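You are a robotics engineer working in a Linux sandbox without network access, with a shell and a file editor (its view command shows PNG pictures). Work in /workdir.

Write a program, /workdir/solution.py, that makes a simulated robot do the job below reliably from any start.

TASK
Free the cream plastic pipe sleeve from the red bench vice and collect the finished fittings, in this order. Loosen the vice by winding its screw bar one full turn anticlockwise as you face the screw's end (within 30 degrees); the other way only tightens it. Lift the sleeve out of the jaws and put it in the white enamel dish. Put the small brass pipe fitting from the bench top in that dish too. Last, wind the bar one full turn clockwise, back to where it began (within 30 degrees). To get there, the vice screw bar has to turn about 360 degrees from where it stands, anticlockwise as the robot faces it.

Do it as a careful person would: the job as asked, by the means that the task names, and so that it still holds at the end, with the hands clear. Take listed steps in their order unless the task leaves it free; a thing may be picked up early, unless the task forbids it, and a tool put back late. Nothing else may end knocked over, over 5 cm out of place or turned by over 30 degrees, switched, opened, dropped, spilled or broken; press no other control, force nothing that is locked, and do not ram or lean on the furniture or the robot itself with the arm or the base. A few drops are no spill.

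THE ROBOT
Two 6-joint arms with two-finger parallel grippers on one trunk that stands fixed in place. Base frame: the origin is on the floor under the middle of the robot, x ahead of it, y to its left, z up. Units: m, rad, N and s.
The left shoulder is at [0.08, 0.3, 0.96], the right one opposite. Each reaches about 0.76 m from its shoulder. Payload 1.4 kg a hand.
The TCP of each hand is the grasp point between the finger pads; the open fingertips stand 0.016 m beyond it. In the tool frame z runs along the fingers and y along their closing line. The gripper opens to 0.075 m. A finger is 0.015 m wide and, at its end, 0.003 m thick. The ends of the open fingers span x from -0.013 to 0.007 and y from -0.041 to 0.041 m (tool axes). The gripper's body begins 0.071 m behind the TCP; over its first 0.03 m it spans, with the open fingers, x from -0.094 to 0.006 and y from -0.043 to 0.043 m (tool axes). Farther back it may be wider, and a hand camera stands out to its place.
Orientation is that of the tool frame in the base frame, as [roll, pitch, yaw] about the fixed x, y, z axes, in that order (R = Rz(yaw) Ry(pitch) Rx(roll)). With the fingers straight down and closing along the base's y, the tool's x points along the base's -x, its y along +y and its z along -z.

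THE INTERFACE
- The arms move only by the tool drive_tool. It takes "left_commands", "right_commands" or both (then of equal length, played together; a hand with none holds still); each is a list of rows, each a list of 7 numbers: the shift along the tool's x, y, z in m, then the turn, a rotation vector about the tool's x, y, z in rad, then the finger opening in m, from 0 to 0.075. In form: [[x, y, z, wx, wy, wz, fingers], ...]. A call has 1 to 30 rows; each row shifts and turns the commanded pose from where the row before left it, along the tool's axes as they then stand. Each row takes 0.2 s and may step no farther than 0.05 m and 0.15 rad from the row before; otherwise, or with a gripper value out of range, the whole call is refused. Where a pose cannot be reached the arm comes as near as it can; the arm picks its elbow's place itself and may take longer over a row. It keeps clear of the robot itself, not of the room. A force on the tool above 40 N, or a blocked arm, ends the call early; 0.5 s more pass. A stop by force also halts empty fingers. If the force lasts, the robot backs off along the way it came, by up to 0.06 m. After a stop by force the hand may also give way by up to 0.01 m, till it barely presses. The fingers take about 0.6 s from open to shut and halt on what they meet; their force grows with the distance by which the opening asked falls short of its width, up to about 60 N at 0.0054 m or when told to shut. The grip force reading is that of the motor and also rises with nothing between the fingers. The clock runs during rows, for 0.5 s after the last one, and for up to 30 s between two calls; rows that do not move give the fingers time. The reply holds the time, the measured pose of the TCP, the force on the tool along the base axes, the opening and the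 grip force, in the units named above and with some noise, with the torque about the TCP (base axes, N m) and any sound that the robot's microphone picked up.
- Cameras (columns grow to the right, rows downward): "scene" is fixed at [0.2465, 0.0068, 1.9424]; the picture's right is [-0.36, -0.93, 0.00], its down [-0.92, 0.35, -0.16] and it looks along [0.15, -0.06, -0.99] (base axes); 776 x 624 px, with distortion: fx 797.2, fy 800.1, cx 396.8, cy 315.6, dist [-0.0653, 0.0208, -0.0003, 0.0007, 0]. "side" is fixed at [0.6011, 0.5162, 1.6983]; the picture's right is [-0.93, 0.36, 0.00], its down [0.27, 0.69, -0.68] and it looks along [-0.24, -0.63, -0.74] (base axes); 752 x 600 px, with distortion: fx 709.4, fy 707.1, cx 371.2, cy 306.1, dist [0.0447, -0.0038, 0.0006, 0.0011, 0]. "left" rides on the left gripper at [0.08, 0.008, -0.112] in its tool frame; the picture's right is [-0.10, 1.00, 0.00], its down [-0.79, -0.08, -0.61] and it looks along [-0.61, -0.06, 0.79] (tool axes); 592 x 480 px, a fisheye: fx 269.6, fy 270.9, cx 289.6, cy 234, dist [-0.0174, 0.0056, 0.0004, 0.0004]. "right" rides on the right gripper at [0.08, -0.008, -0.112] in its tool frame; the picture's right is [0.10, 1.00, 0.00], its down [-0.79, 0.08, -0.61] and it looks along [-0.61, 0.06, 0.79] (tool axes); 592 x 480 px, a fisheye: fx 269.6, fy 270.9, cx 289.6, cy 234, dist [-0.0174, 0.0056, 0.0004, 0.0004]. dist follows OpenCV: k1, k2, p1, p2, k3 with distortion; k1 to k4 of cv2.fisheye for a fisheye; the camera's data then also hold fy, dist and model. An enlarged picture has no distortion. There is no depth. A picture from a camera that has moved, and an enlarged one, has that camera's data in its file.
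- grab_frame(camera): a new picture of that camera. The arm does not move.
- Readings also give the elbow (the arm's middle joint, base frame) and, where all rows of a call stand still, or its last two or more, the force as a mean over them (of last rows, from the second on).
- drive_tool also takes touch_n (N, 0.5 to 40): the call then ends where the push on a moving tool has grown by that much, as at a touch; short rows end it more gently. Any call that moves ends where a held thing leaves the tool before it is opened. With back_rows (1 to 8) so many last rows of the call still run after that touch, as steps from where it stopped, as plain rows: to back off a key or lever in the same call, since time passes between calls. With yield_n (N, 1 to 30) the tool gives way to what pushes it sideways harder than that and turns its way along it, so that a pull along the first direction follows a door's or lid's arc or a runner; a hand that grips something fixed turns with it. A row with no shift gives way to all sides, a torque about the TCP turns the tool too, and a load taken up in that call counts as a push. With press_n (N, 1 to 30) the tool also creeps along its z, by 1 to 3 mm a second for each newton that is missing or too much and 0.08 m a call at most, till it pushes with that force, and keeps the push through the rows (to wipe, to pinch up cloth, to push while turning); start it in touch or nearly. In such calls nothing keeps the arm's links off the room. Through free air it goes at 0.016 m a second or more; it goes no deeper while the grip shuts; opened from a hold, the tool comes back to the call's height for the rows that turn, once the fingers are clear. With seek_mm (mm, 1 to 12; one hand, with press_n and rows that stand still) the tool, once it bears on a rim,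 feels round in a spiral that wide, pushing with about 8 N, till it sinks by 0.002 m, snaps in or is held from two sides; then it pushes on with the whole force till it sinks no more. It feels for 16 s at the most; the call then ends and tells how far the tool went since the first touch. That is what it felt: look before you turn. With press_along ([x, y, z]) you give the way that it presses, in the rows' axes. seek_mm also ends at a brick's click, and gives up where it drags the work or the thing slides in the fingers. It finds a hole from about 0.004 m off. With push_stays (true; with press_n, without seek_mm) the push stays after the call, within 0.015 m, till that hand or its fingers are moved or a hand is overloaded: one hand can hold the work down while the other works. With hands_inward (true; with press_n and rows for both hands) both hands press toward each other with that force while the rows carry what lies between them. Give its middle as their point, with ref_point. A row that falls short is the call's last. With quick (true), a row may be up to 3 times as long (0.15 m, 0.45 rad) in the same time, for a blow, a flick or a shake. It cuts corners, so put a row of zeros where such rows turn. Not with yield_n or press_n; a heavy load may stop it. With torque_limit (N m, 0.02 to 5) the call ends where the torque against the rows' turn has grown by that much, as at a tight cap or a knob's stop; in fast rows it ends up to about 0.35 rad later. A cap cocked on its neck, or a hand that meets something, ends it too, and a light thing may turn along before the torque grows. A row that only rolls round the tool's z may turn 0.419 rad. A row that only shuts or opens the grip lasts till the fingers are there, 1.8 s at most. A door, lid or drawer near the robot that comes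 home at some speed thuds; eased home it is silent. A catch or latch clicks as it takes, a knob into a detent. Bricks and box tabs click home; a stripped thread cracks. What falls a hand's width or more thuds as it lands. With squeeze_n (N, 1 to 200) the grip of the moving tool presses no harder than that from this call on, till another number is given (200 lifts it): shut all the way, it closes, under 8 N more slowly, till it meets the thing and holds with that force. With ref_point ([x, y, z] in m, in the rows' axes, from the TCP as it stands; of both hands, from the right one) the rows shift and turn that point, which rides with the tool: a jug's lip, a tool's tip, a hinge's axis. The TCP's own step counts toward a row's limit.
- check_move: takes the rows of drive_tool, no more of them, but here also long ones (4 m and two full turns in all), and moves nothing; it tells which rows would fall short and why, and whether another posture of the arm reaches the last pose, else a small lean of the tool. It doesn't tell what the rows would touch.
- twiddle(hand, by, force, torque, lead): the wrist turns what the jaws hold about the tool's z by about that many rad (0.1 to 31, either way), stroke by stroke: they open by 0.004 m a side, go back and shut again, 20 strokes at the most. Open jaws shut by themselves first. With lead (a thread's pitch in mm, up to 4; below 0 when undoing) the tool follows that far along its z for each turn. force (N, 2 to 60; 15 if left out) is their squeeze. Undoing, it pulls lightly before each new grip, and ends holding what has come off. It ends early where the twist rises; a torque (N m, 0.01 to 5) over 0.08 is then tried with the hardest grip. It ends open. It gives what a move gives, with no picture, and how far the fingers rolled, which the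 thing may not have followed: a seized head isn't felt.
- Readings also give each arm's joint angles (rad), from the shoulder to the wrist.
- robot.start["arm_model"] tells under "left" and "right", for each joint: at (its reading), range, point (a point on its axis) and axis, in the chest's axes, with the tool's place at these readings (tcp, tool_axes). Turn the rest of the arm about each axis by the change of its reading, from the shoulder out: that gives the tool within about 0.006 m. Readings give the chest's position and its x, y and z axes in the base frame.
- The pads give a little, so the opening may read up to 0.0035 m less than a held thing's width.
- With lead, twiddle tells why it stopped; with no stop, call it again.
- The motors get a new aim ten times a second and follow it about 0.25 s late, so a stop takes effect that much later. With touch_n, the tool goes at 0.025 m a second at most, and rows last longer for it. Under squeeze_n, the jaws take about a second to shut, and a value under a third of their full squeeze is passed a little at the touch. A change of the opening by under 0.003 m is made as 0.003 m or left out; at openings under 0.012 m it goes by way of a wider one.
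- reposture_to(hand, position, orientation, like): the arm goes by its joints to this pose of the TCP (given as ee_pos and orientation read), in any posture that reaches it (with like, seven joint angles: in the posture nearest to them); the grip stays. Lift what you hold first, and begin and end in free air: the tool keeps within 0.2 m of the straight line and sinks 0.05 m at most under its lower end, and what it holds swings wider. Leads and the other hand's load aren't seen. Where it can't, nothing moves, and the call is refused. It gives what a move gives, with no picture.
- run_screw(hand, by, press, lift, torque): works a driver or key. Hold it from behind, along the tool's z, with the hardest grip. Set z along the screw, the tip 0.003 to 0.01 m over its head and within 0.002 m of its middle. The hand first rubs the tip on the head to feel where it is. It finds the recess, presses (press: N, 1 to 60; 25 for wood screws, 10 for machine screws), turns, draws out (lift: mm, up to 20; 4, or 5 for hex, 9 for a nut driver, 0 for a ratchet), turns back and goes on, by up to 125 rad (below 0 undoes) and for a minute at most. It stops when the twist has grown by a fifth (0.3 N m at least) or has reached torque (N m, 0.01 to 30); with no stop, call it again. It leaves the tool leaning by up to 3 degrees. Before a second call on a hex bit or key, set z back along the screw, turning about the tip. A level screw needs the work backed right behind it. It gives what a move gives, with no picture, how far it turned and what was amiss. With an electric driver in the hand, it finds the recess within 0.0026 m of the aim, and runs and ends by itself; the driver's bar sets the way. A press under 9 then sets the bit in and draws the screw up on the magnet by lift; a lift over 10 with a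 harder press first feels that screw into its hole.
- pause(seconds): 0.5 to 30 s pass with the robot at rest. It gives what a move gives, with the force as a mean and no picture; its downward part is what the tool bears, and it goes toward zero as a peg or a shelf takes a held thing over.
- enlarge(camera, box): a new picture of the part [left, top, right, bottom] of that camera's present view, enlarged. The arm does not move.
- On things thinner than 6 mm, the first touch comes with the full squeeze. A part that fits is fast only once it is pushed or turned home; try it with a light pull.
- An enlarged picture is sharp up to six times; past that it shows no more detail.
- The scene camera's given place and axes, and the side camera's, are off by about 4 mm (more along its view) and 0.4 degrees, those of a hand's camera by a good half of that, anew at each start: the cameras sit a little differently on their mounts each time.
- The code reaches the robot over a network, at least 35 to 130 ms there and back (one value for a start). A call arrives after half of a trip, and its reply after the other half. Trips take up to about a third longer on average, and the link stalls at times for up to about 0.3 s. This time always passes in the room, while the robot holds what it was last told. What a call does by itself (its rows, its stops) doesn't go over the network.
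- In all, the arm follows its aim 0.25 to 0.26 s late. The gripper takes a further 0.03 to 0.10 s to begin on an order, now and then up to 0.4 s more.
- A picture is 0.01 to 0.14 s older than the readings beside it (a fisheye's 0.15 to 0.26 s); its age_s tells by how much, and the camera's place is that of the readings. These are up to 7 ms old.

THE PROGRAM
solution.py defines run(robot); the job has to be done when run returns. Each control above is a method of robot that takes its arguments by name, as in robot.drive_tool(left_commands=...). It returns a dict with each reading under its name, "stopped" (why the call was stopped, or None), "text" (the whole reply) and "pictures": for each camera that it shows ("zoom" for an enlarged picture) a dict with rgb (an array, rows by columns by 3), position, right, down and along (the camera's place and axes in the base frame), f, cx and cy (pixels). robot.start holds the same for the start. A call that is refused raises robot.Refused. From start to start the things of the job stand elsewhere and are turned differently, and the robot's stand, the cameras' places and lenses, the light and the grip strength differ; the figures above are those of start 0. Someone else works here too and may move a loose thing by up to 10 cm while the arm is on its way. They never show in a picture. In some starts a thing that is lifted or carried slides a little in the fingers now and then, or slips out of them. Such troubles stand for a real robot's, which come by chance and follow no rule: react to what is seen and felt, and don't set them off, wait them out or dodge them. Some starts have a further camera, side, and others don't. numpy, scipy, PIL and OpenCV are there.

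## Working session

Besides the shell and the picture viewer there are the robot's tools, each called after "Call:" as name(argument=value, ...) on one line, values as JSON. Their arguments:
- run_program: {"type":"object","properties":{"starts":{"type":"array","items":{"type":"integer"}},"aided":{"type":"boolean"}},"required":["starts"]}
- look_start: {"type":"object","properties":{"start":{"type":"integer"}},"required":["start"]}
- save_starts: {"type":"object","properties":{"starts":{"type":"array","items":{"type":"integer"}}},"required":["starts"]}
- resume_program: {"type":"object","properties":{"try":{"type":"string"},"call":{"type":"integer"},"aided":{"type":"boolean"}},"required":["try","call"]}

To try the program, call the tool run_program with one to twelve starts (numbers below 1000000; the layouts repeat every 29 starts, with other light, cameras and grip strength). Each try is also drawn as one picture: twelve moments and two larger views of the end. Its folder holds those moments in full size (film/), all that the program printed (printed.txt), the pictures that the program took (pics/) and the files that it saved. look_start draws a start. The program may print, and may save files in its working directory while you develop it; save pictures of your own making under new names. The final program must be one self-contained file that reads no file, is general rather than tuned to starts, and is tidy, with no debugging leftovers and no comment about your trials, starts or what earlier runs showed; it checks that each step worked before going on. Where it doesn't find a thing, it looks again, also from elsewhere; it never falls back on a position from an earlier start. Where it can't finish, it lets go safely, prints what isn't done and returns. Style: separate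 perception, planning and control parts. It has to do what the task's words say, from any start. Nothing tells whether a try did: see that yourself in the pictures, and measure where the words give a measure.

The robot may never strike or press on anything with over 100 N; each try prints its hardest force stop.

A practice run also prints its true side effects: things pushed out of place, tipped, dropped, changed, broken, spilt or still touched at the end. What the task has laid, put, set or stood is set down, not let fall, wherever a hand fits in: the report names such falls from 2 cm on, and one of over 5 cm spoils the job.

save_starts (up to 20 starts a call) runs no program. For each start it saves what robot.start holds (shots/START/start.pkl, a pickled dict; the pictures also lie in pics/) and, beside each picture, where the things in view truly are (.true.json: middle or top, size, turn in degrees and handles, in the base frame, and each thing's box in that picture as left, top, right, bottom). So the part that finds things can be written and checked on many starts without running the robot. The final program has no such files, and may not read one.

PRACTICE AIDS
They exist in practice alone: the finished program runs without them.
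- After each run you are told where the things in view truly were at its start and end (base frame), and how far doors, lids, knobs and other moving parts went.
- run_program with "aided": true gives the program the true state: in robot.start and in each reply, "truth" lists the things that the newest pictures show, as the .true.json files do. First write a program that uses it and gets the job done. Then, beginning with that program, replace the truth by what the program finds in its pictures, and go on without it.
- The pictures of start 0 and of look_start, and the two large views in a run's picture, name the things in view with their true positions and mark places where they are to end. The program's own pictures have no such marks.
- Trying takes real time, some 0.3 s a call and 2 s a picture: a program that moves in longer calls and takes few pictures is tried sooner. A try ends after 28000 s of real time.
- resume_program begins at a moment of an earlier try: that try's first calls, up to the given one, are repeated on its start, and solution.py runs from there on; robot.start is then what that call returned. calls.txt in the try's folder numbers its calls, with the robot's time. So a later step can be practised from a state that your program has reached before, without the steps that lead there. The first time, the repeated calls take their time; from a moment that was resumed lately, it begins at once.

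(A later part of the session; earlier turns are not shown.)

Call:
run_program(starts=[700005,700006,700007,700008,700009,700010,700011,700012,700013,700014])

```text
start 700005: the program ran to its end; ended at 291 s after 136 calls; force stops 0; side effects: none; picture: runs/060_start700005/film.png
truly, at the start (base frame, m): vice screw bar middle [0.422, -0.292, 0.949], turned to 2160.0 degrees (shut 0.0, open 200.0); pvc sleeve middle [0.514, -0.294, 1.039], turned -1.0 degrees; enamel dish middle [0.734, -0.231, 0.921], turned -55.0 degrees; brass nipple middle [0.554, 0.221, 0.916], turned 143.0 degrees; vice jaw middle [0.497, -0.293, 0.973], slid to 0.036 (shut 0.0, open 0.08); pipe coupling middle [0.622, 0.378, 0.921], turned -1.0 degrees; pipe coupling middle [0.626, 0.437, 0.921], turned -1.0 degrees; pipe coupling middle [0.632, 0.492, 0.921], turned -1.0 degrees; pliers middle [0.735, 0.345, 0.749], turned -1.0 degrees; water pump pliers middle [0.734, 0.252, 0.749], turned -1.0 degrees; light bulb middle [0.673, 0.074, 0.956], turned -1.0 degrees; pliers drawer middle [0.741, 0.253, 0.755], slid to 0.0 (shut 0.0, open 0.3); pipe welder switch middle [0.735, 0.483, 0.953], turned to -0.0 degrees (shut 0.0, open 44.0); cross screwdriver middle [0.599, 0.655, 0.918], turned 79.0 degrees; light bulb middle [0.763, 0.072, 0.956], turned -1.0 degrees
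truly, at the end (base frame, m): vice screw bar middle [0.422, -0.292, 0.949], turned to 2159.3 degrees (shut 0.0, open 200.0); pvc sleeve middle [0.753, -0.236, 0.929], turned -60.0 degrees; enamel dish middle [0.734, -0.227, 0.921], turned -54.0 degrees; brass nipple middle [0.725, -0.201, 0.92], turned 54.0 degrees; vice jaw middle [0.497, -0.293, 0.973], slid to 0.036 (shut 0.0, open 0.08); pipe coupling middle [0.622, 0.378, 0.921], turned -1.0 degrees; pipe coupling middle [0.626, 0.437, 0.921], turned -1.0 degrees
truly, parts that move: vice screw bar turns from 0 (shut) to 200 (open) degrees: 2160 at the start, 2159.3 to 2512.6 on the way, 2159.3 at the end; vice jaw slides from 0 (shut) to 80 (open) mm: 36 at the start, 36 to 41.9 on the way, 36 at the end; pliers drawer slides from 0 (shut) to 300 (open) mm: 0 at the start, 0 to 0 on the way, 0 at the end; pipe welder switch turns from 0 (shut) to 44 (open) degrees: -0 at the start, -0 to -0 on the way, -0 at the end; compressor switch turns from 0 (shut) to 44 (open) degrees: -0 at the start, -0 to -0 on the way, -0 at the end; compressor relief valve slides from 0 (shut) to 3 (open) mm: -0 at the start, -0 to -0 on the way, -0 at the end; bench grinder switch turns from -7 (shut) to 7 (open) degrees: -7 at the start, -7 to -7 on the way, -7 at the end; bench grinder wheels turns from 0 (shut) to 180 (open) degrees: 0 at the start, 0 to 0 on the way, 0 at the end

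start 700006: the program ran to its end; ended at 258 s after 122 calls; force stops 0; side effects: none; picture: runs/060_start700006/film.png
truly, at the start (base frame, m): vice screw bar middle [0.354, -0.204, 0.952], turned to 2160.0 degrees (shut 0.0, open 200.0); pvc sleeve middle [0.445, -0.209, 1.043], turned -3.0 degrees; enamel dish middle [0.585, -0.045, 0.925], turned -88.0 degrees; brass nipple middle [0.639, 0.362, 0.92], turned -23.0 degrees; vice jaw middle [0.428, -0.208, 0.976], slid to 0.036 (shut 0.0, open 0.08); pipe coupling middle [0.575, 0.459, 0.924], turned -3.0 degrees; compressor switch middle [0.539, -0.538, 0.718], turned to -0.0 degrees (shut 0.0, open 44.0); pipe coupling middle [0.581, 0.518, 0.924], turned -3.0 degrees; light bulb middle [0.673, 0.251, 0.959], turned -3.0 degrees; water pump pliers middle [0.683, 0.33, 0.752], turned -3.0 degrees; compressor relief valve middle [0.536, -0.599, 0.709], slid to -0.0 (shut 0.0, open 0.003); pliers drawer middle [0.69, 0.33, 0.759], slid to 0.0 (shut 0.0, open 0.3); pipe coupling middle [0.589, 0.573, 0.924], turned -3.0 degrees; blown light bulb middle [0.713, 0.159, 0.959], turned -3.0 degrees; light bulb middle [0.763, 0.246, 0.959], turned -3.0 degrees; pipe welder switch middle [0.692, 0.56, 0.957], turned to -0.0 degrees (shut 0.0, open 44.0)
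truly, at the end (base frame, m): vice screw bar middle [0.354, -0.204, 0.952], turned to 2161.3 degrees (shut 0.0, open 200.0); pvc sleeve middle [0.602, -0.052, 0.928], turned 35.0 degrees; enamel dish middle [0.585, -0.045, 0.925], turned -89.0 degrees; brass nipple middle [0.553, -0.054, 0.924], turned -75.0 degrees; vice jaw middle [0.428, -0.208, 0.976], slid to 0.036 (shut 0.0, open 0.08); pipe coupling middle [0.575, 0.459, 0.924], turned -3.0 degrees; pipe coupling middle [0.581, 0.518, 0.924], turned -3.0 degrees; light bulb middle [0.673, 0.251, 0.959], turned -3.0 degrees
truly, parts that move: vice screw bar turns from 0 (shut) to 200 (open) degrees: 2160 at the start, 2160 to 2515.7 on the way, 2161.3 at the end; vice jaw slides from 0 (shut) to 80 (open) mm: 36 at the start, 36 to 41.9 on the way, 36 at the end; compressor switch turns from 0 (shut) to 44 (open) degrees: -0 at the start, -0 to -0 on the way, -0 at the end; compressor relief valve slides from 0 (shut) to 3 (open) mm: -0 at the start, -0 to -0 on the way, -0 at the end; pliers drawer slides from 0 (shut) to 300 (open) mm: 0 at the start, 0 to 0 on the way, 0 at the end; pipe welder switch turns from 0 (shut) to 44 (open) degrees: -0 at the start, -0 to -0 on the way, -0 at the end; bench grinder switch turns from -7 (shut) to 7 (open) degrees: -7 at the start, -7 to -7 on the way, -7 at the end; bench grinder wheels turns from 0 (shut) to 180 (open) degrees: 0 at the start, 0 to 0 on the way, 0 at the end

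start 700007: the program ran to its end; ended at 251 s after 128 calls; force stops 0; side effects: none; picture: runs/060_start700007/film.png
truly, at the start (base frame, m): vice screw bar middle [0.394, -0.131, 0.942], turned to 2160.0 degrees (shut 0.0, open 200.0); pvc sleeve middle [0.486, -0.136, 1.032], turned -3.0 degrees; enamel dish middle [0.656, -0.002, 0.914], turned -173.0 degrees; brass nipple middle [0.566, 0.223, 0.909], turned 44.0 degrees; vice jaw middle [0.469, -0.135, 0.966], slid to 0.036 (shut 0.0, open 0.08); light bulb middle [0.664, 0.225, 0.949], turned -3.0 degrees; compressor switch middle [0.577, -0.466, 0.707], turned to -0.0 degrees (shut 0.0, open 44.0); pipe coupling middle [0.618, 0.531, 0.914], turned -3.0 degrees; compressor relief valve middle [0.574, -0.526, 0.698], slid to -0.0 (shut 0.0, open 0.003); blown light bulb middle [0.704, 0.133, 0.949], turned -3.0 degrees; water pump pliers middle [0.725, 0.401, 0.742], turned -3.0 degrees; pipe coupling middle [0.625, 0.59, 0.914], turned -3.0 degrees; light bulb middle [0.754, 0.22, 0.949], turned -3.0 degrees; pliers drawer middle [0.733, 0.401, 0.748], slid to 0.0 (shut 0.0, open 0.3); pipe coupling middle [0.633, 0.645, 0.914], turned -3.0 degrees
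truly, at the end (base frame, m): vice screw bar middle [0.394, -0.131, 0.942], turned to 2163.2 degrees (shut 0.0, open 200.0); pvc sleeve middle [0.668, 0.006, 0.922], turned -10.0 degrees; enamel dish middle [0.656, -0.002, 0.914], turned -173.0 degrees; brass nipple middle [0.639, -0.004, 0.913], turned 111.0 degrees; vice jaw middle [0.469, -0.135, 0.966], slid to 0.0361 (shut 0.0, open 0.08); light bulb middle [0.664, 0.225, 0.949], turned -3.0 degrees
truly, parts that move: vice screw bar turns from 0 (shut) to 200 (open) degrees: 2160 at the start, 2160 to 2517 on the way, 2163.2 at the end; vice jaw slides from 0 (shut) to 80 (open) mm: 36 at the start, 36 to 42 on the way, 36.1 at the end; compressor switch turns from 0 (shut) to 44 (open) degrees: -0 at the start, -0 to -0 on the way, -0 at the end; compressor relief valve slides from 0 (shut) to 3 (open) mm: -0 at the start, -0 to -0 on the way, -0 at the end; pliers drawer slides from 0 (shut) to 300 (open) mm: 0 at the start, 0 to 0 on the way, 0 at the end; bench grinder switch turns from -7 (shut) to 7 (open) degrees: -7 at the start, -7 to -7 on the way, -7 at the end; bench grinder wheels turns from 0 (shut) to 180 (open) degrees: 0 at the start, 0 to 0 on the way, 0 at the end; pipe welder switch turns from 0 (shut) to 44 (open) degrees: -0 at the start, -0 to -0 on the way, -0 at the end

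start 700008: the program ran to its end; ended at 268 s after 135 calls; force stops 0; side effects: none; picture: runs/060_start700008/film.png
truly, at the start (base frame, m): vice screw bar middle [0.521, -0.141, 0.954], turned to 2160.0 degrees (shut 0.0, open 200.0); pvc sleeve middle [0.612, -0.134, 1.045], turned 4.0 degrees; enamel dish middle [0.682, 0.021, 0.927], turned -18.0 degrees; brass nipple middle [0.681, 0.283, 0.922], turned 106.0 degrees; vice jaw middle [0.595, -0.136, 0.978], slid to 0.036 (shut 0.0, open 0.08); pipe coupling middle [0.657, 0.545, 0.926], turned 4.0 degrees; light bulb middle [0.785, 0.292, 0.961], turned 4.0 degrees; pipe coupling middle [0.656, 0.603, 0.926], turned 4.0 degrees; tape measure middle [0.788, 0.31, 0.78], turned 4.0 degrees; compressor switch middle [0.746, -0.45, 0.72], turned to -0.0 degrees (shut 0.0, open 44.0); pliers drawer middle [0.788, 0.431, 0.761], slid to 0.0 (shut 0.0, open 0.3); compressor relief valve middle [0.75, -0.51, 0.711], slid to -0.0 (shut 0.0, open 0.003); pipe coupling middle [0.657, 0.659, 0.926], turned 4.0 degrees; pliers middle [0.773, 0.522, 0.754], turned 4.0 degrees
truly, at the end (base frame, m): vice screw bar middle [0.521, -0.141, 0.954], turned to 2160.1 degrees (shut 0.0, open 200.0); pvc sleeve middle [0.682, 0.008, 0.935], turned -2.0 degrees; enamel dish middle [0.682, 0.022, 0.927], turned -18.0 degrees; brass nipple middle [0.667, 0.045, 0.926], turned 42.0 degrees; vice jaw middle [0.595, -0.136, 0.978], slid to 0.036 (shut 0.0, open 0.08)
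truly, parts that move: vice screw bar turns from 0 (shut) to 200 (open) degrees: 2160 at the start, 2160 to 2521.9 on the way, 2160.1 at the end; vice jaw slides from 0 (shut) to 80 (open) mm: 36 at the start, 36 to 42 on the way, 36 at the end; compressor switch turns from 0 (shut) to 44 (open) degrees: -0 at the start, -0 to -0 on the way, -0 at the end; pliers drawer slides from 0 (shut) to 300 (open) mm: 0 at the start, 0 to 0 on the way, 0 at the end; compressor relief valve slides from 0 (shut) to 3 (open) mm: -0 at the start, -0 to -0 on the way, -0 at the end; bench grinder switch turns from -7 (shut) to 7 (open) degrees: -7 at the start, -7 to -7 on the way, -7 at the end; bench grinder wheels turns from 0 (shut) to 180 (open) degrees: 0 at the start, 0 to 0 on the way, 0 at the end; pipe welder switch turns from 0 (shut) to 44 (open) degrees: -0 at the start, -0 to -0 on the way, -0 at the end

start 700009: the program ran to its end; ended at 261 s after 121 calls; force stops 0; side effects: none; picture: runs/060_start700009/film.png
truly, at the start (base frame, m): vice screw bar middle [0.66, -0.093, 0.949], turned to 2160.0 degrees (shut 0.0, open 200.0); pvc sleeve middle [0.723, -0.026, 1.04], turned 47.0 degrees; enamel dish middle [0.673, 0.157, 0.922], turned 83.0 degrees; brass nipple middle [0.674, 0.34, 0.917], turned 156.0 degrees; pipe coupling middle [0.297, 0.505, 0.921], turned 47.0 degrees; pipe coupling middle [0.257, 0.547, 0.921], turned 47.0 degrees; water pump pliers middle [0.466, 0.503, 0.749], turned 47.0 degrees; tape measure middle [0.553, 0.42, 0.775], turned 47.0 degrees; pliers drawer middle [0.471, 0.509, 0.756], slid to 0.0 (shut 0.0, open 0.3); pipe coupling middle [0.22, 0.589, 0.921], turned 47.0 degrees; light bulb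 middle [0.643, 0.43, 0.956], turned 47.0 degrees; pipe welder switch middle [0.296, 0.659, 0.954], turned to -0.0 degrees (shut 0.0, open 44.0); vice jaw middle [0.711, -0.039, 0.973], slid to 0.036 (shut 0.0, open 0.08)
truly, at the end (base frame, m): vice screw bar middle [0.66, -0.093, 0.949], turned to 2159.2 degrees (shut 0.0, open 200.0); pvc sleeve middle [0.696, 0.163, 0.925], turned 22.0 degrees; enamel dish middle [0.673, 0.157, 0.922], turned 83.0 degrees; brass nipple middle [0.666, 0.149, 0.921], turned 119.0 degrees; pipe coupling middle [0.297, 0.505, 0.921], turned 47.0 degrees; pipe coupling middle [0.257, 0.547, 0.921], turned 47.0 degrees; pipe coupling middle [0.22, 0.589, 0.921], turned 47.0 degrees; pipe welder switch middle [0.296, 0.659, 0.954], turned to -0.0 degrees (shut 0.0, open 44.0)
truly, parts that move: vice screw bar turns from 0 (shut) to 200 (open) degrees: 2160 at the start, 2159.2 to 2520.6 on the way, 2159.2 at the end; pliers drawer slides from 0 (shut) to 300 (open) mm: 0 at the start, 0 to 0 on the way, 0 at the end; pipe welder switch turns from 0 (shut) to 44 (open) degrees: -0 at the start, -0 to -0 on the way, -0 at the end; vice jaw slides from 0 (shut) to 80 (open) mm: 36 at the start, 36 to 42 on the way, 36 at the end; compressor switch turns from 0 (shut) to 44 (open) degrees: -0 at the start, -0 to -0 on the way, -0 at the end; bench grinder switch turns from -7 (shut) to 7 (open) degrees: -7 at the start, -7 to -7 on the way, -7 at the end; bench grinder wheels turns from 0 (shut) to 180 (open) degrees: 0 at the start, 0 to 0 on the way, 0 at the end; lamp tester button slides from 0 (shut) to 3 (open) mm: -0 at the start, -0 to -0 on the way, -0 at the end

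start 700010: the program ran to its end; ended at 269 s after 125 calls; force stops 0; side effects: none; picture: runs/060_start700010/film.png
truly, at the start (base frame, m): vice screw bar middle [0.415, 0.116, 0.946], turned to 2160.0 degrees (shut 0.0, open 200.0); pvc sleeve middle [0.484, 0.176, 1.036], turned 41.0 degrees; enamel dish middle [0.609, 0.408, 0.918], turned -71.0 degrees; brass nipple middle [0.429, 0.602, 0.913], turned 153.0 degrees; light bulb middle [0.477, 0.661, 0.953], turned 41.0 degrees; pipe coupling middle [0.114, 0.747, 0.918], turned 41.0 degrees; blown light bulb middle [0.57, 0.622, 0.953], turned 41.0 degrees; vice jaw middle [0.471, 0.165, 0.97], slid to 0.036 (shut 0.0, open 0.08); pipe coupling middle [0.078, 0.794, 0.918], turned 41.0 degrees; pliers drawer middle [0.287, 0.734, 0.752], slid to 0.0 (shut 0.0, open 0.3); light bulb middle [0.545, 0.72, 0.953], turned 41.0 degrees; pipe coupling middle [0.046, 0.839, 0.918], turned 41.0 degrees
truly, at the end (base frame, m): vice screw bar middle [0.415, 0.116, 0.946], turned to 2157.2 degrees (shut 0.0, open 200.0); pvc sleeve middle [0.629, 0.413, 0.921], turned 36.0 degrees; enamel dish middle [0.609, 0.408, 0.918], turned -71.0 degrees; brass nipple middle [0.587, 0.401, 0.917], turned 101.0 degrees; vice jaw middle [0.471, 0.165, 0.97], slid to 0.036 (shut 0.0, open 0.08); light bulb middle [0.477, 0.661, 0.953], turned 41.0 degrees
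truly, parts that move: vice screw bar turns from 0 (shut) to 200 (open) degrees: 2160 at the start, 2157.2 to 2518.9 on the way, 2157.2 at the end; vice jaw slides from 0 (shut) to 80 (open) mm: 36 at the start, 36 to 42 on the way, 36 at the end; pliers drawer slides from 0 (shut) to 300 (open) mm: 0 at the start, 0 to 0 on the way, 0 at the end; compressor switch turns from 0 (shut) to 44 (open) degrees: -0 at the start, -0 to -0 on the way, -0 at the end; bench grinder switch turns from -7 (shut) to 7 (open) degrees: -7 at the start, -7 to -7 on the way, -7 at the end; bench grinder wheels turns from 0 (shut) to 180 (open) degrees: 0 at the start, 0 to 0 on the way, 0 at the end; lamp tester button slides from 0 (shut) to 3 (open) mm: -0 at the start, -0 to -0 on the way, -0 at the end; third bottom right small parts cabinet drawer slides from 0 (shut) to 125 (open) mm: 0 at the start, 0 to 0 on the way, 0 at the end

start 700011: the program ran to its end; ended at 314 s after 148 calls; force stops 0; side effects: none; picture: runs/060_start700011/film.png
truly, at the start (base frame, m): vice screw bar middle [0.392, -0.154, 0.953], turned to 2160.0 degrees (shut 0.0, open 200.0); pvc sleeve middle [0.484, -0.149, 1.043], turned 3.0 degrees; enamel dish middle [0.618, 0.098, 0.925], turned -24.0 degrees; brass nipple middle [0.513, 0.423, 0.921], turned -91.0 degrees; vice jaw middle [0.467, -0.15, 0.977], slid to 0.036 (shut 0.0, open 0.08); pipe coupling middle [0.541, 0.529, 0.925], turned 3.0 degrees; light bulb middle [0.66, 0.34, 0.96], turned 3.0 degrees; pliers drawer middle [0.669, 0.413, 0.759], slid to 0.0 (shut 0.0, open 0.3); pipe coupling middle [0.541, 0.588, 0.925], turned 3.0 degrees; blown light bulb middle [0.71, 0.253, 0.96], turned 3.0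 degrees; pliers middle [0.656, 0.504, 0.753], turned 3.0 degrees; compressor relief valve middle [0.615, -0.527, 0.71], slid to -0.0 (shut 0.0, open 0.003); light bulb middle [0.75, 0.345, 0.96], turned 3.0 degrees; pipe coupling middle [0.542, 0.643, 0.925], turned 3.0 degrees; pipe welder switch middle [0.646, 0.642, 0.958], turned to -0.0 degrees (shut 0.0, open 44.0)
truly, at the end (base frame, m): vice screw bar middle [0.392, -0.154, 0.953], turned to 2161.1 degrees (shut 0.0, open 200.0); pvc sleeve middle [0.637, 0.097, 0.929], turned 29.0 degrees; enamel dish middle [0.617, 0.097, 0.925], turned -23.0 degrees; brass nipple middle [0.597, 0.091, 0.925], turned -66.0 degrees; vice jaw middle [0.467, -0.15, 0.977], slid to 0.036 (shut 0.0, open 0.08); pipe coupling middle [0.541, 0.529, 0.925], turned 3.0 degrees; light bulb middle [0.66, 0.34, 0.96], turned 3.0 degrees; pipe coupling middle [0.541, 0.588, 0.925], turned 3.0 degrees
truly, parts that move: vice screw bar turns from 0 (shut) to 200 (open) degrees: 2160 at the start, 2160 to 2514.5 on the way, 2161.1 at the end; vice jaw slides from 0 (shut) to 80 (open) mm: 36 at the start, 36 to 41.9 on the way, 36 at the end; pliers drawer slides from 0 (shut) to 300 (open) mm: 0 at the start, 0 to 0 on the way, 0 at the end; compressor relief valve slides from 0 (shut) to 3 (open) mm: -0 at the start, -0 to -0 on the way, -0 at the end; pipe welder switch turns from 0 (shut) to 44 (open) degrees: -0 at the start, -0 to -0 on the way, -0 at the end; compressor switch turns from 0 (shut) to 44 (open) degrees: -0 at the start, -0 to -0 on the way, -0 at the end; bench grinder switch turns from -7 (shut) to 7 (open) degrees: -7 at the start, -7 to -7 on the way, -7 at the end; lamp tester button slides from 0 (shut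) to 3 (open) mm: -0 at the start, -0 to -0 on the way, -0 at the end
Collecting the brass fitting: it is not in the fingers.

start 700012: the program ran to its end; ended at 306 s after 144 calls; force stops 0; side effects: none; picture: runs/060_start700012/film.png
truly, at the start (base frame, m): vice screw bar middle [0.382, -0.236, 0.956], turned to 2160.0 degrees (shut 0.0, open 200.0); pvc sleeve middle [0.473, -0.246, 1.046], turned -6.0 degrees; enamel dish middle [0.627, -0.095, 0.928], turned -27.0 degrees; brass nipple middle [0.629, 0.167, 0.923], turned 72.0 degrees; vice jaw middle [0.456, -0.244, 0.98], slid to 0.036 (shut 0.0, open 0.08); pipe coupling middle [0.64, 0.414, 0.928], turned -6.0 degrees; compressor switch middle [0.547, -0.58, 0.721], turned to -0.0 degrees (shut 0.0, open 44.0); pipe coupling middle [0.649, 0.472, 0.928], turned -6.0 degrees; compressor relief valve middle [0.541, -0.64, 0.712], slid to -0.0 (shut 0.0, open 0.003); pipe coupling middle [0.66, 0.526, 0.928], turned -6.0 degrees; water pump pliers middle [0.74, 0.279, 0.756], turned -6.0 degrees; pliers middle [0.75, 0.371, 0.755], turned -6.0 degrees; pliers drawer middle [0.748, 0.278, 0.762], slid to 0.0 (shut 0.0, open 0.3); pipe welder switch middle [0.762, 0.508, 0.96], turned to -0.0 degrees (shut 0.0, open 44.0)
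truly, at the end (base frame, m): vice screw bar middle [0.382, -0.236, 0.956], turned to 2161.4 degrees (shut 0.0, open 200.0); pvc sleeve middle [0.647, -0.095, 0.931], turned 31.0 degrees; enamel dish middle [0.627, -0.095, 0.928], turned -27.0 degrees; brass nipple middle [0.598, -0.098, 0.927], turned 82.0 degrees; vice jaw middle [0.456, -0.244, 0.98], slid to 0.036 (shut 0.0, open 0.08); pipe coupling middle [0.64, 0.414, 0.928], turned -6.0 degrees
truly, parts that move: vice screw bar turns from 0 (shut) to 200 (open) degrees: 2160 at the start, 2160 to 2517.2 on the way, 2161.4 at the end; vice jaw slides from 0 (shut) to 80 (open) mm: 36 at the start, 36 to 42 on the way, 36 at the end; compressor switch turns from 0 (shut) to 44 (open) degrees: -0 at the start, -0 to -0 on the way, -0 at the end; compressor relief valve slides from 0 (shut) to 3 (open) mm: -0 at the start, -0 to -0 on the way, -0 at the end; pliers drawer slides from 0 (shut) to 300 (open) mm: 0 at the start, 0 to 0 on the way, 0 at the end; pipe welder switch turns from 0 (shut) to 44 (open) degrees: -0 at the start, -0 to -0 on the way, -0 at the end; bench grinder switch turns from -7 (shut) to 7 (open) degrees: -7 at the start, -7 to -7 on the way, -7 at the end; bench grinder wheels turns from 0 (shut) to 180 (open) degrees: 0 at the start, 0 to 0 on the way, 0 at the end
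Collecting the brass fitting: it is not in the fingers.

start 700013: the program ran to its end; ended at 251 s after 119 calls; force stops 0; side effects: none; picture: runs/060_start700013/film.png
truly, at the start (base frame, m): vice screw bar middle [0.362, 0.165, 0.944], turned to 2160.0 degrees (shut 0.0, open 200.0); pvc sleeve middle [0.421, 0.235, 1.035], turned 50.0 degrees; enamel dish middle [0.404, 0.518, 0.917], turned 141.0 degrees; brass nipple middle [0.156, 0.619, 0.912], turned -131.0 degrees; light bulb middle [0.318, 0.685, 0.951], turned 50.0 degrees; blown light bulb middle [0.415, 0.661, 0.951], turned 50.0 degrees; vice jaw middle [0.41, 0.222, 0.968], slid to 0.036 (shut 0.0, open 0.08); light bulb middle [0.376, 0.753, 0.951], turned 50.0 degrees; pipe coupling middle [-0.03, 0.745, 0.916], turned 50.0 degrees; pliers drawer middle [0.143, 0.757, 0.751], slid to 0.0 (shut 0.0, open 0.3)
truly, at the end (base frame, m): vice screw bar middle [0.362, 0.165, 0.944], turned to 2158.2 degrees (shut 0.0, open 200.0); pvc sleeve middle [0.419, 0.531, 0.92], turned 72.0 degrees; enamel dish middle [0.404, 0.518, 0.917], turned 141.0 degrees; brass nipple middle [0.387, 0.495, 0.916], turned 132.0 degrees; vice jaw middle [0.41, 0.222, 0.968], slid to 0.036 (shut 0.0, open 0.08); light bulb middle [0.318, 0.685, 0.951], turned 50.0 degrees; blown light bulb middle [0.415, 0.661, 0.951], turned 50.0 degrees
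truly, parts that move: vice screw bar turns from 0 (shut) to 200 (open) degrees: 2160 at the start, 2158.2 to 2521 on the way, 2158.2 at the end; vice jaw slides from 0 (shut) to 80 (open) mm: 36 at the start, 36 to 42 on the way, 36 at the end; pliers drawer slides from 0 (shut) to 300 (open) mm: 0 at the start, 0 to 0 on the way, 0 at the end; compressor switch turns from 0 (shut) to 44 (open) degrees: -0 at the start, -0 to -0 on the way, -0 at the end; bench grinder switch turns from -7 (shut) to 7 (open) degrees: -7 at the start, -7 to -7 on the way, -7 at the end; bench grinder wheels turns from 0 (shut) to 180 (open) degrees: 0 at the start, 0 to 0 on the way, 0 at the end; lamp tester button slides from 0 (shut) to 3 (open) mm: -0 at the start, -0 to -0 on the way, -0 at the end

start 700014: the program ran to its end; ended at 273 s after 127 calls; force stops 0; side effects: none; picture: runs/060_start700014/film.png
truly, at the start (base frame, m): vice screw bar middle [0.398, -0.175, 0.954], turned to 2160.0 degrees (shut 0.0, open 200.0); pvc sleeve middle [0.489, -0.181, 1.044], turned -4.0 degrees; enamel dish middle [0.605, 0.015, 0.926], turned 69.0 degrees; brass nipple middle [0.605, 0.196, 0.921], turned 50.0 degrees; vice jaw middle [0.472, -0.18, 0.978], slid to 0.036 (shut 0.0, open 0.08); pipe coupling middle [0.627, 0.486, 0.926], turned -4.0 degrees; compressor switch middle [0.579, -0.511, 0.719], turned to -0.0 degrees (shut 0.0, open 44.0); light bulb middle [0.723, 0.291, 0.961], turned -4.0 degrees; pipe coupling middle [0.634, 0.544, 0.926], turned -4.0 degrees; water pump pliers middle [0.733, 0.355, 0.754], turned -4.0 degrees; compressor relief valve middle [0.575, -0.572, 0.71], slid to -0.0 (shut 0.0, open 0.003); pliers drawer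 middle [0.741, 0.355, 0.76], slid to 0.0 (shut 0.0, open 0.3); pliers middle [0.739, 0.447, 0.754], turned -4.0 degrees; pipe coupling middle [0.642, 0.599, 0.926], turned -4.0 degrees; blown light bulb middle [0.762, 0.198, 0.961], turned -4.0 degrees; light bulb middle [0.813, 0.285, 0.961], turned -4.0 degrees
truly, at the end (base frame, m): vice screw bar middle [0.398, -0.175, 0.954], turned to 2163.3 degrees (shut 0.0, open 200.0); pvc sleeve middle [0.627, 0.007, 0.937], turned 20.0 degrees; enamel dish middle [0.605, 0.015, 0.926], turned 69.0 degrees; brass nipple middle [0.575, 0.03, 0.925], turned 63.0 degrees; vice jaw middle [0.472, -0.18, 0.978], slid to 0.0361 (shut 0.0, open 0.08); pipe coupling middle [0.627, 0.486, 0.926], turned -4.0 degrees
truly, parts that move: vice screw bar turns from 0 (shut) to 200 (open) degrees: 2160 at the start, 2160 to 2519.7 on the way, 2163.3 at the end; vice jaw slides from 0 (shut) to 80 (open) mm: 36 at the start, 36 to 42 on the way, 36.1 at the end; compressor switch turns from 0 (shut) to 44 (open) degrees: -0 at the start, -0 to -0 on the way, -0 at the end; compressor relief valve slides from 0 (shut) to 3 (open) mm: -0 at the start, -0 to -0 on the way, -0 at the end; pliers drawer slides from 0 (shut) to 300 (open) mm: 0 at the start, 0 to 0 on the way, 0 at the end; bench grinder switch turns from -7 (shut) to 7 (open) degrees: -7 at the start, -7 to -7 on the way, -7 at the end; bench grinder wheels turns from 0 (shut) to 180 (open) degrees: 0 at the start, 0 to 0 on the way, 0 at the end; lamp tester button slides from 0 (shut) to 3 (open) mm: -0 at the start, -0 to -0 on the way, -0 at the end
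```

```bash
cd /workdir && for s in 700011 700012; do sed -n 72,104p runs/060_start$s/calls.txt | sed 's/ s drive_tool/d/; s/ s grab_frame/G/; s/ s enlarge/E/' | tr '\n' ';'; echo; done; ls runs/060_start700011/film | tail -4; python3 - <<'EOF'
import cv2,glob,numpy as np
ims=[]
for d in sorted(glob.glob('runs/059_*')+glob.glob('runs/060_*')):
    im=cv2.resize(cv2.imread(d+'/film.png')[400:600,995:1245],(200,160),interpolation=cv2.INTER_AREA); cv2.putText(im,d.split('start')[1],(4,14),0,.45,(0,255,255),1); ims.append(im)
row=[]
for s in (700011,700012):
    for f in sorted(glob.glob(f'runs/060_start{s}/pics/*_scene.png'))[-3:-1]:
        im=cv2.resize(cv2.imread(f),(500,402),interpolation=cv2.INTER_AREA); cv2.putText(im,f'{s} {f[-13:-10]}',(4,18),0,.6,(0,255,255),2); row.append(im)
cv2.imwrite('v/ends20.jpg',np.vstack([np.hstack(ims[i*5:i*5+5]) for i in range(4)]))
cv2.imwrite('v/lost2.jpg',np.vstack([np.hstack(row[:2]),np.hstack(row[2:])]))
EOF
```

```text
72 146.4d;73 148.0d;74 149.2d;75 150.8d;76 153.7d;77 158.6d;78 158.7G;79 158.9E;80 159.8E;81 160.3G;82 160.5E;83 161.2E;84 168.6d;85 172.9d;86 173.0G;87 175.4d;88 175.5G;89 177.8d;90 180.1d;91 181.9d;92 184.8d;93 189.7d;94 193.3d;95 195.4d;96 197.2d;97 199.0d;98 203.5d;99 203.6G;100 203.8E;101 204.4E;102 213.2d;103 217.1d;104 217.2G;
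72 144.2G;73 144.4E;74 145.1E;75 145.7G;76 145.8E;77 146.5E;78 156.9d;79 161.5d;80 161.6G;81 163.9d;82 164.0G;83 166.5d;84 168.1d;85 170.0d;86 172.3d;87 175.1d;88 179.9d;89 182.9d;90 184.1d;91 185.8d;92 187.7d;93 192.9d;94 193.1G;95 193.3E;96 193.9E;97 203.5d;98 208.2d;99 208.3G;100 210.6d;101 210.7G;102 212.9d;103 214.5d;104 216.5d;
08_173s.png
09_217s.png
10_252s.png
11_314s.png
```

View /workdir/v/ends20.jpg

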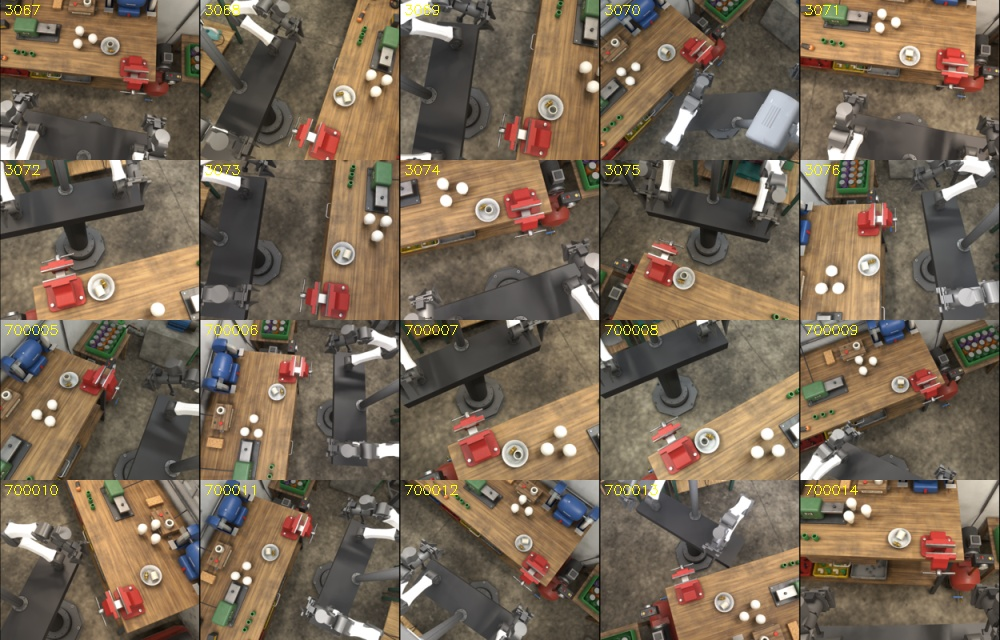

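View /workdir/v/lost2.jpg

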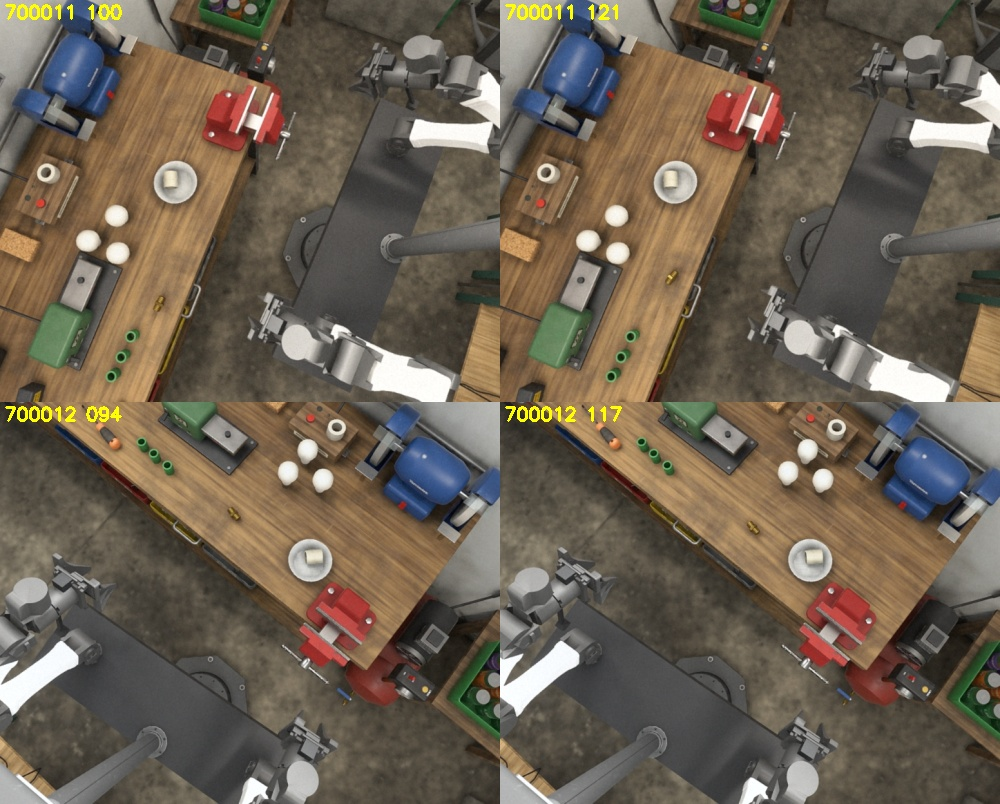

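```bash
cd /workdir && cmp solution.py dev/final_v5.py && cmp solution.py runs/060_start700014/solution.py && echo "solution.py is the tested file"; python3 -m pyflakes solution.py 2>&1 | head -3; grep -ciE "trial|earlier run|debug|todo" solution.py
```

```text
solution.py is the tested file
python3.13: No module named pyflakes
0
```

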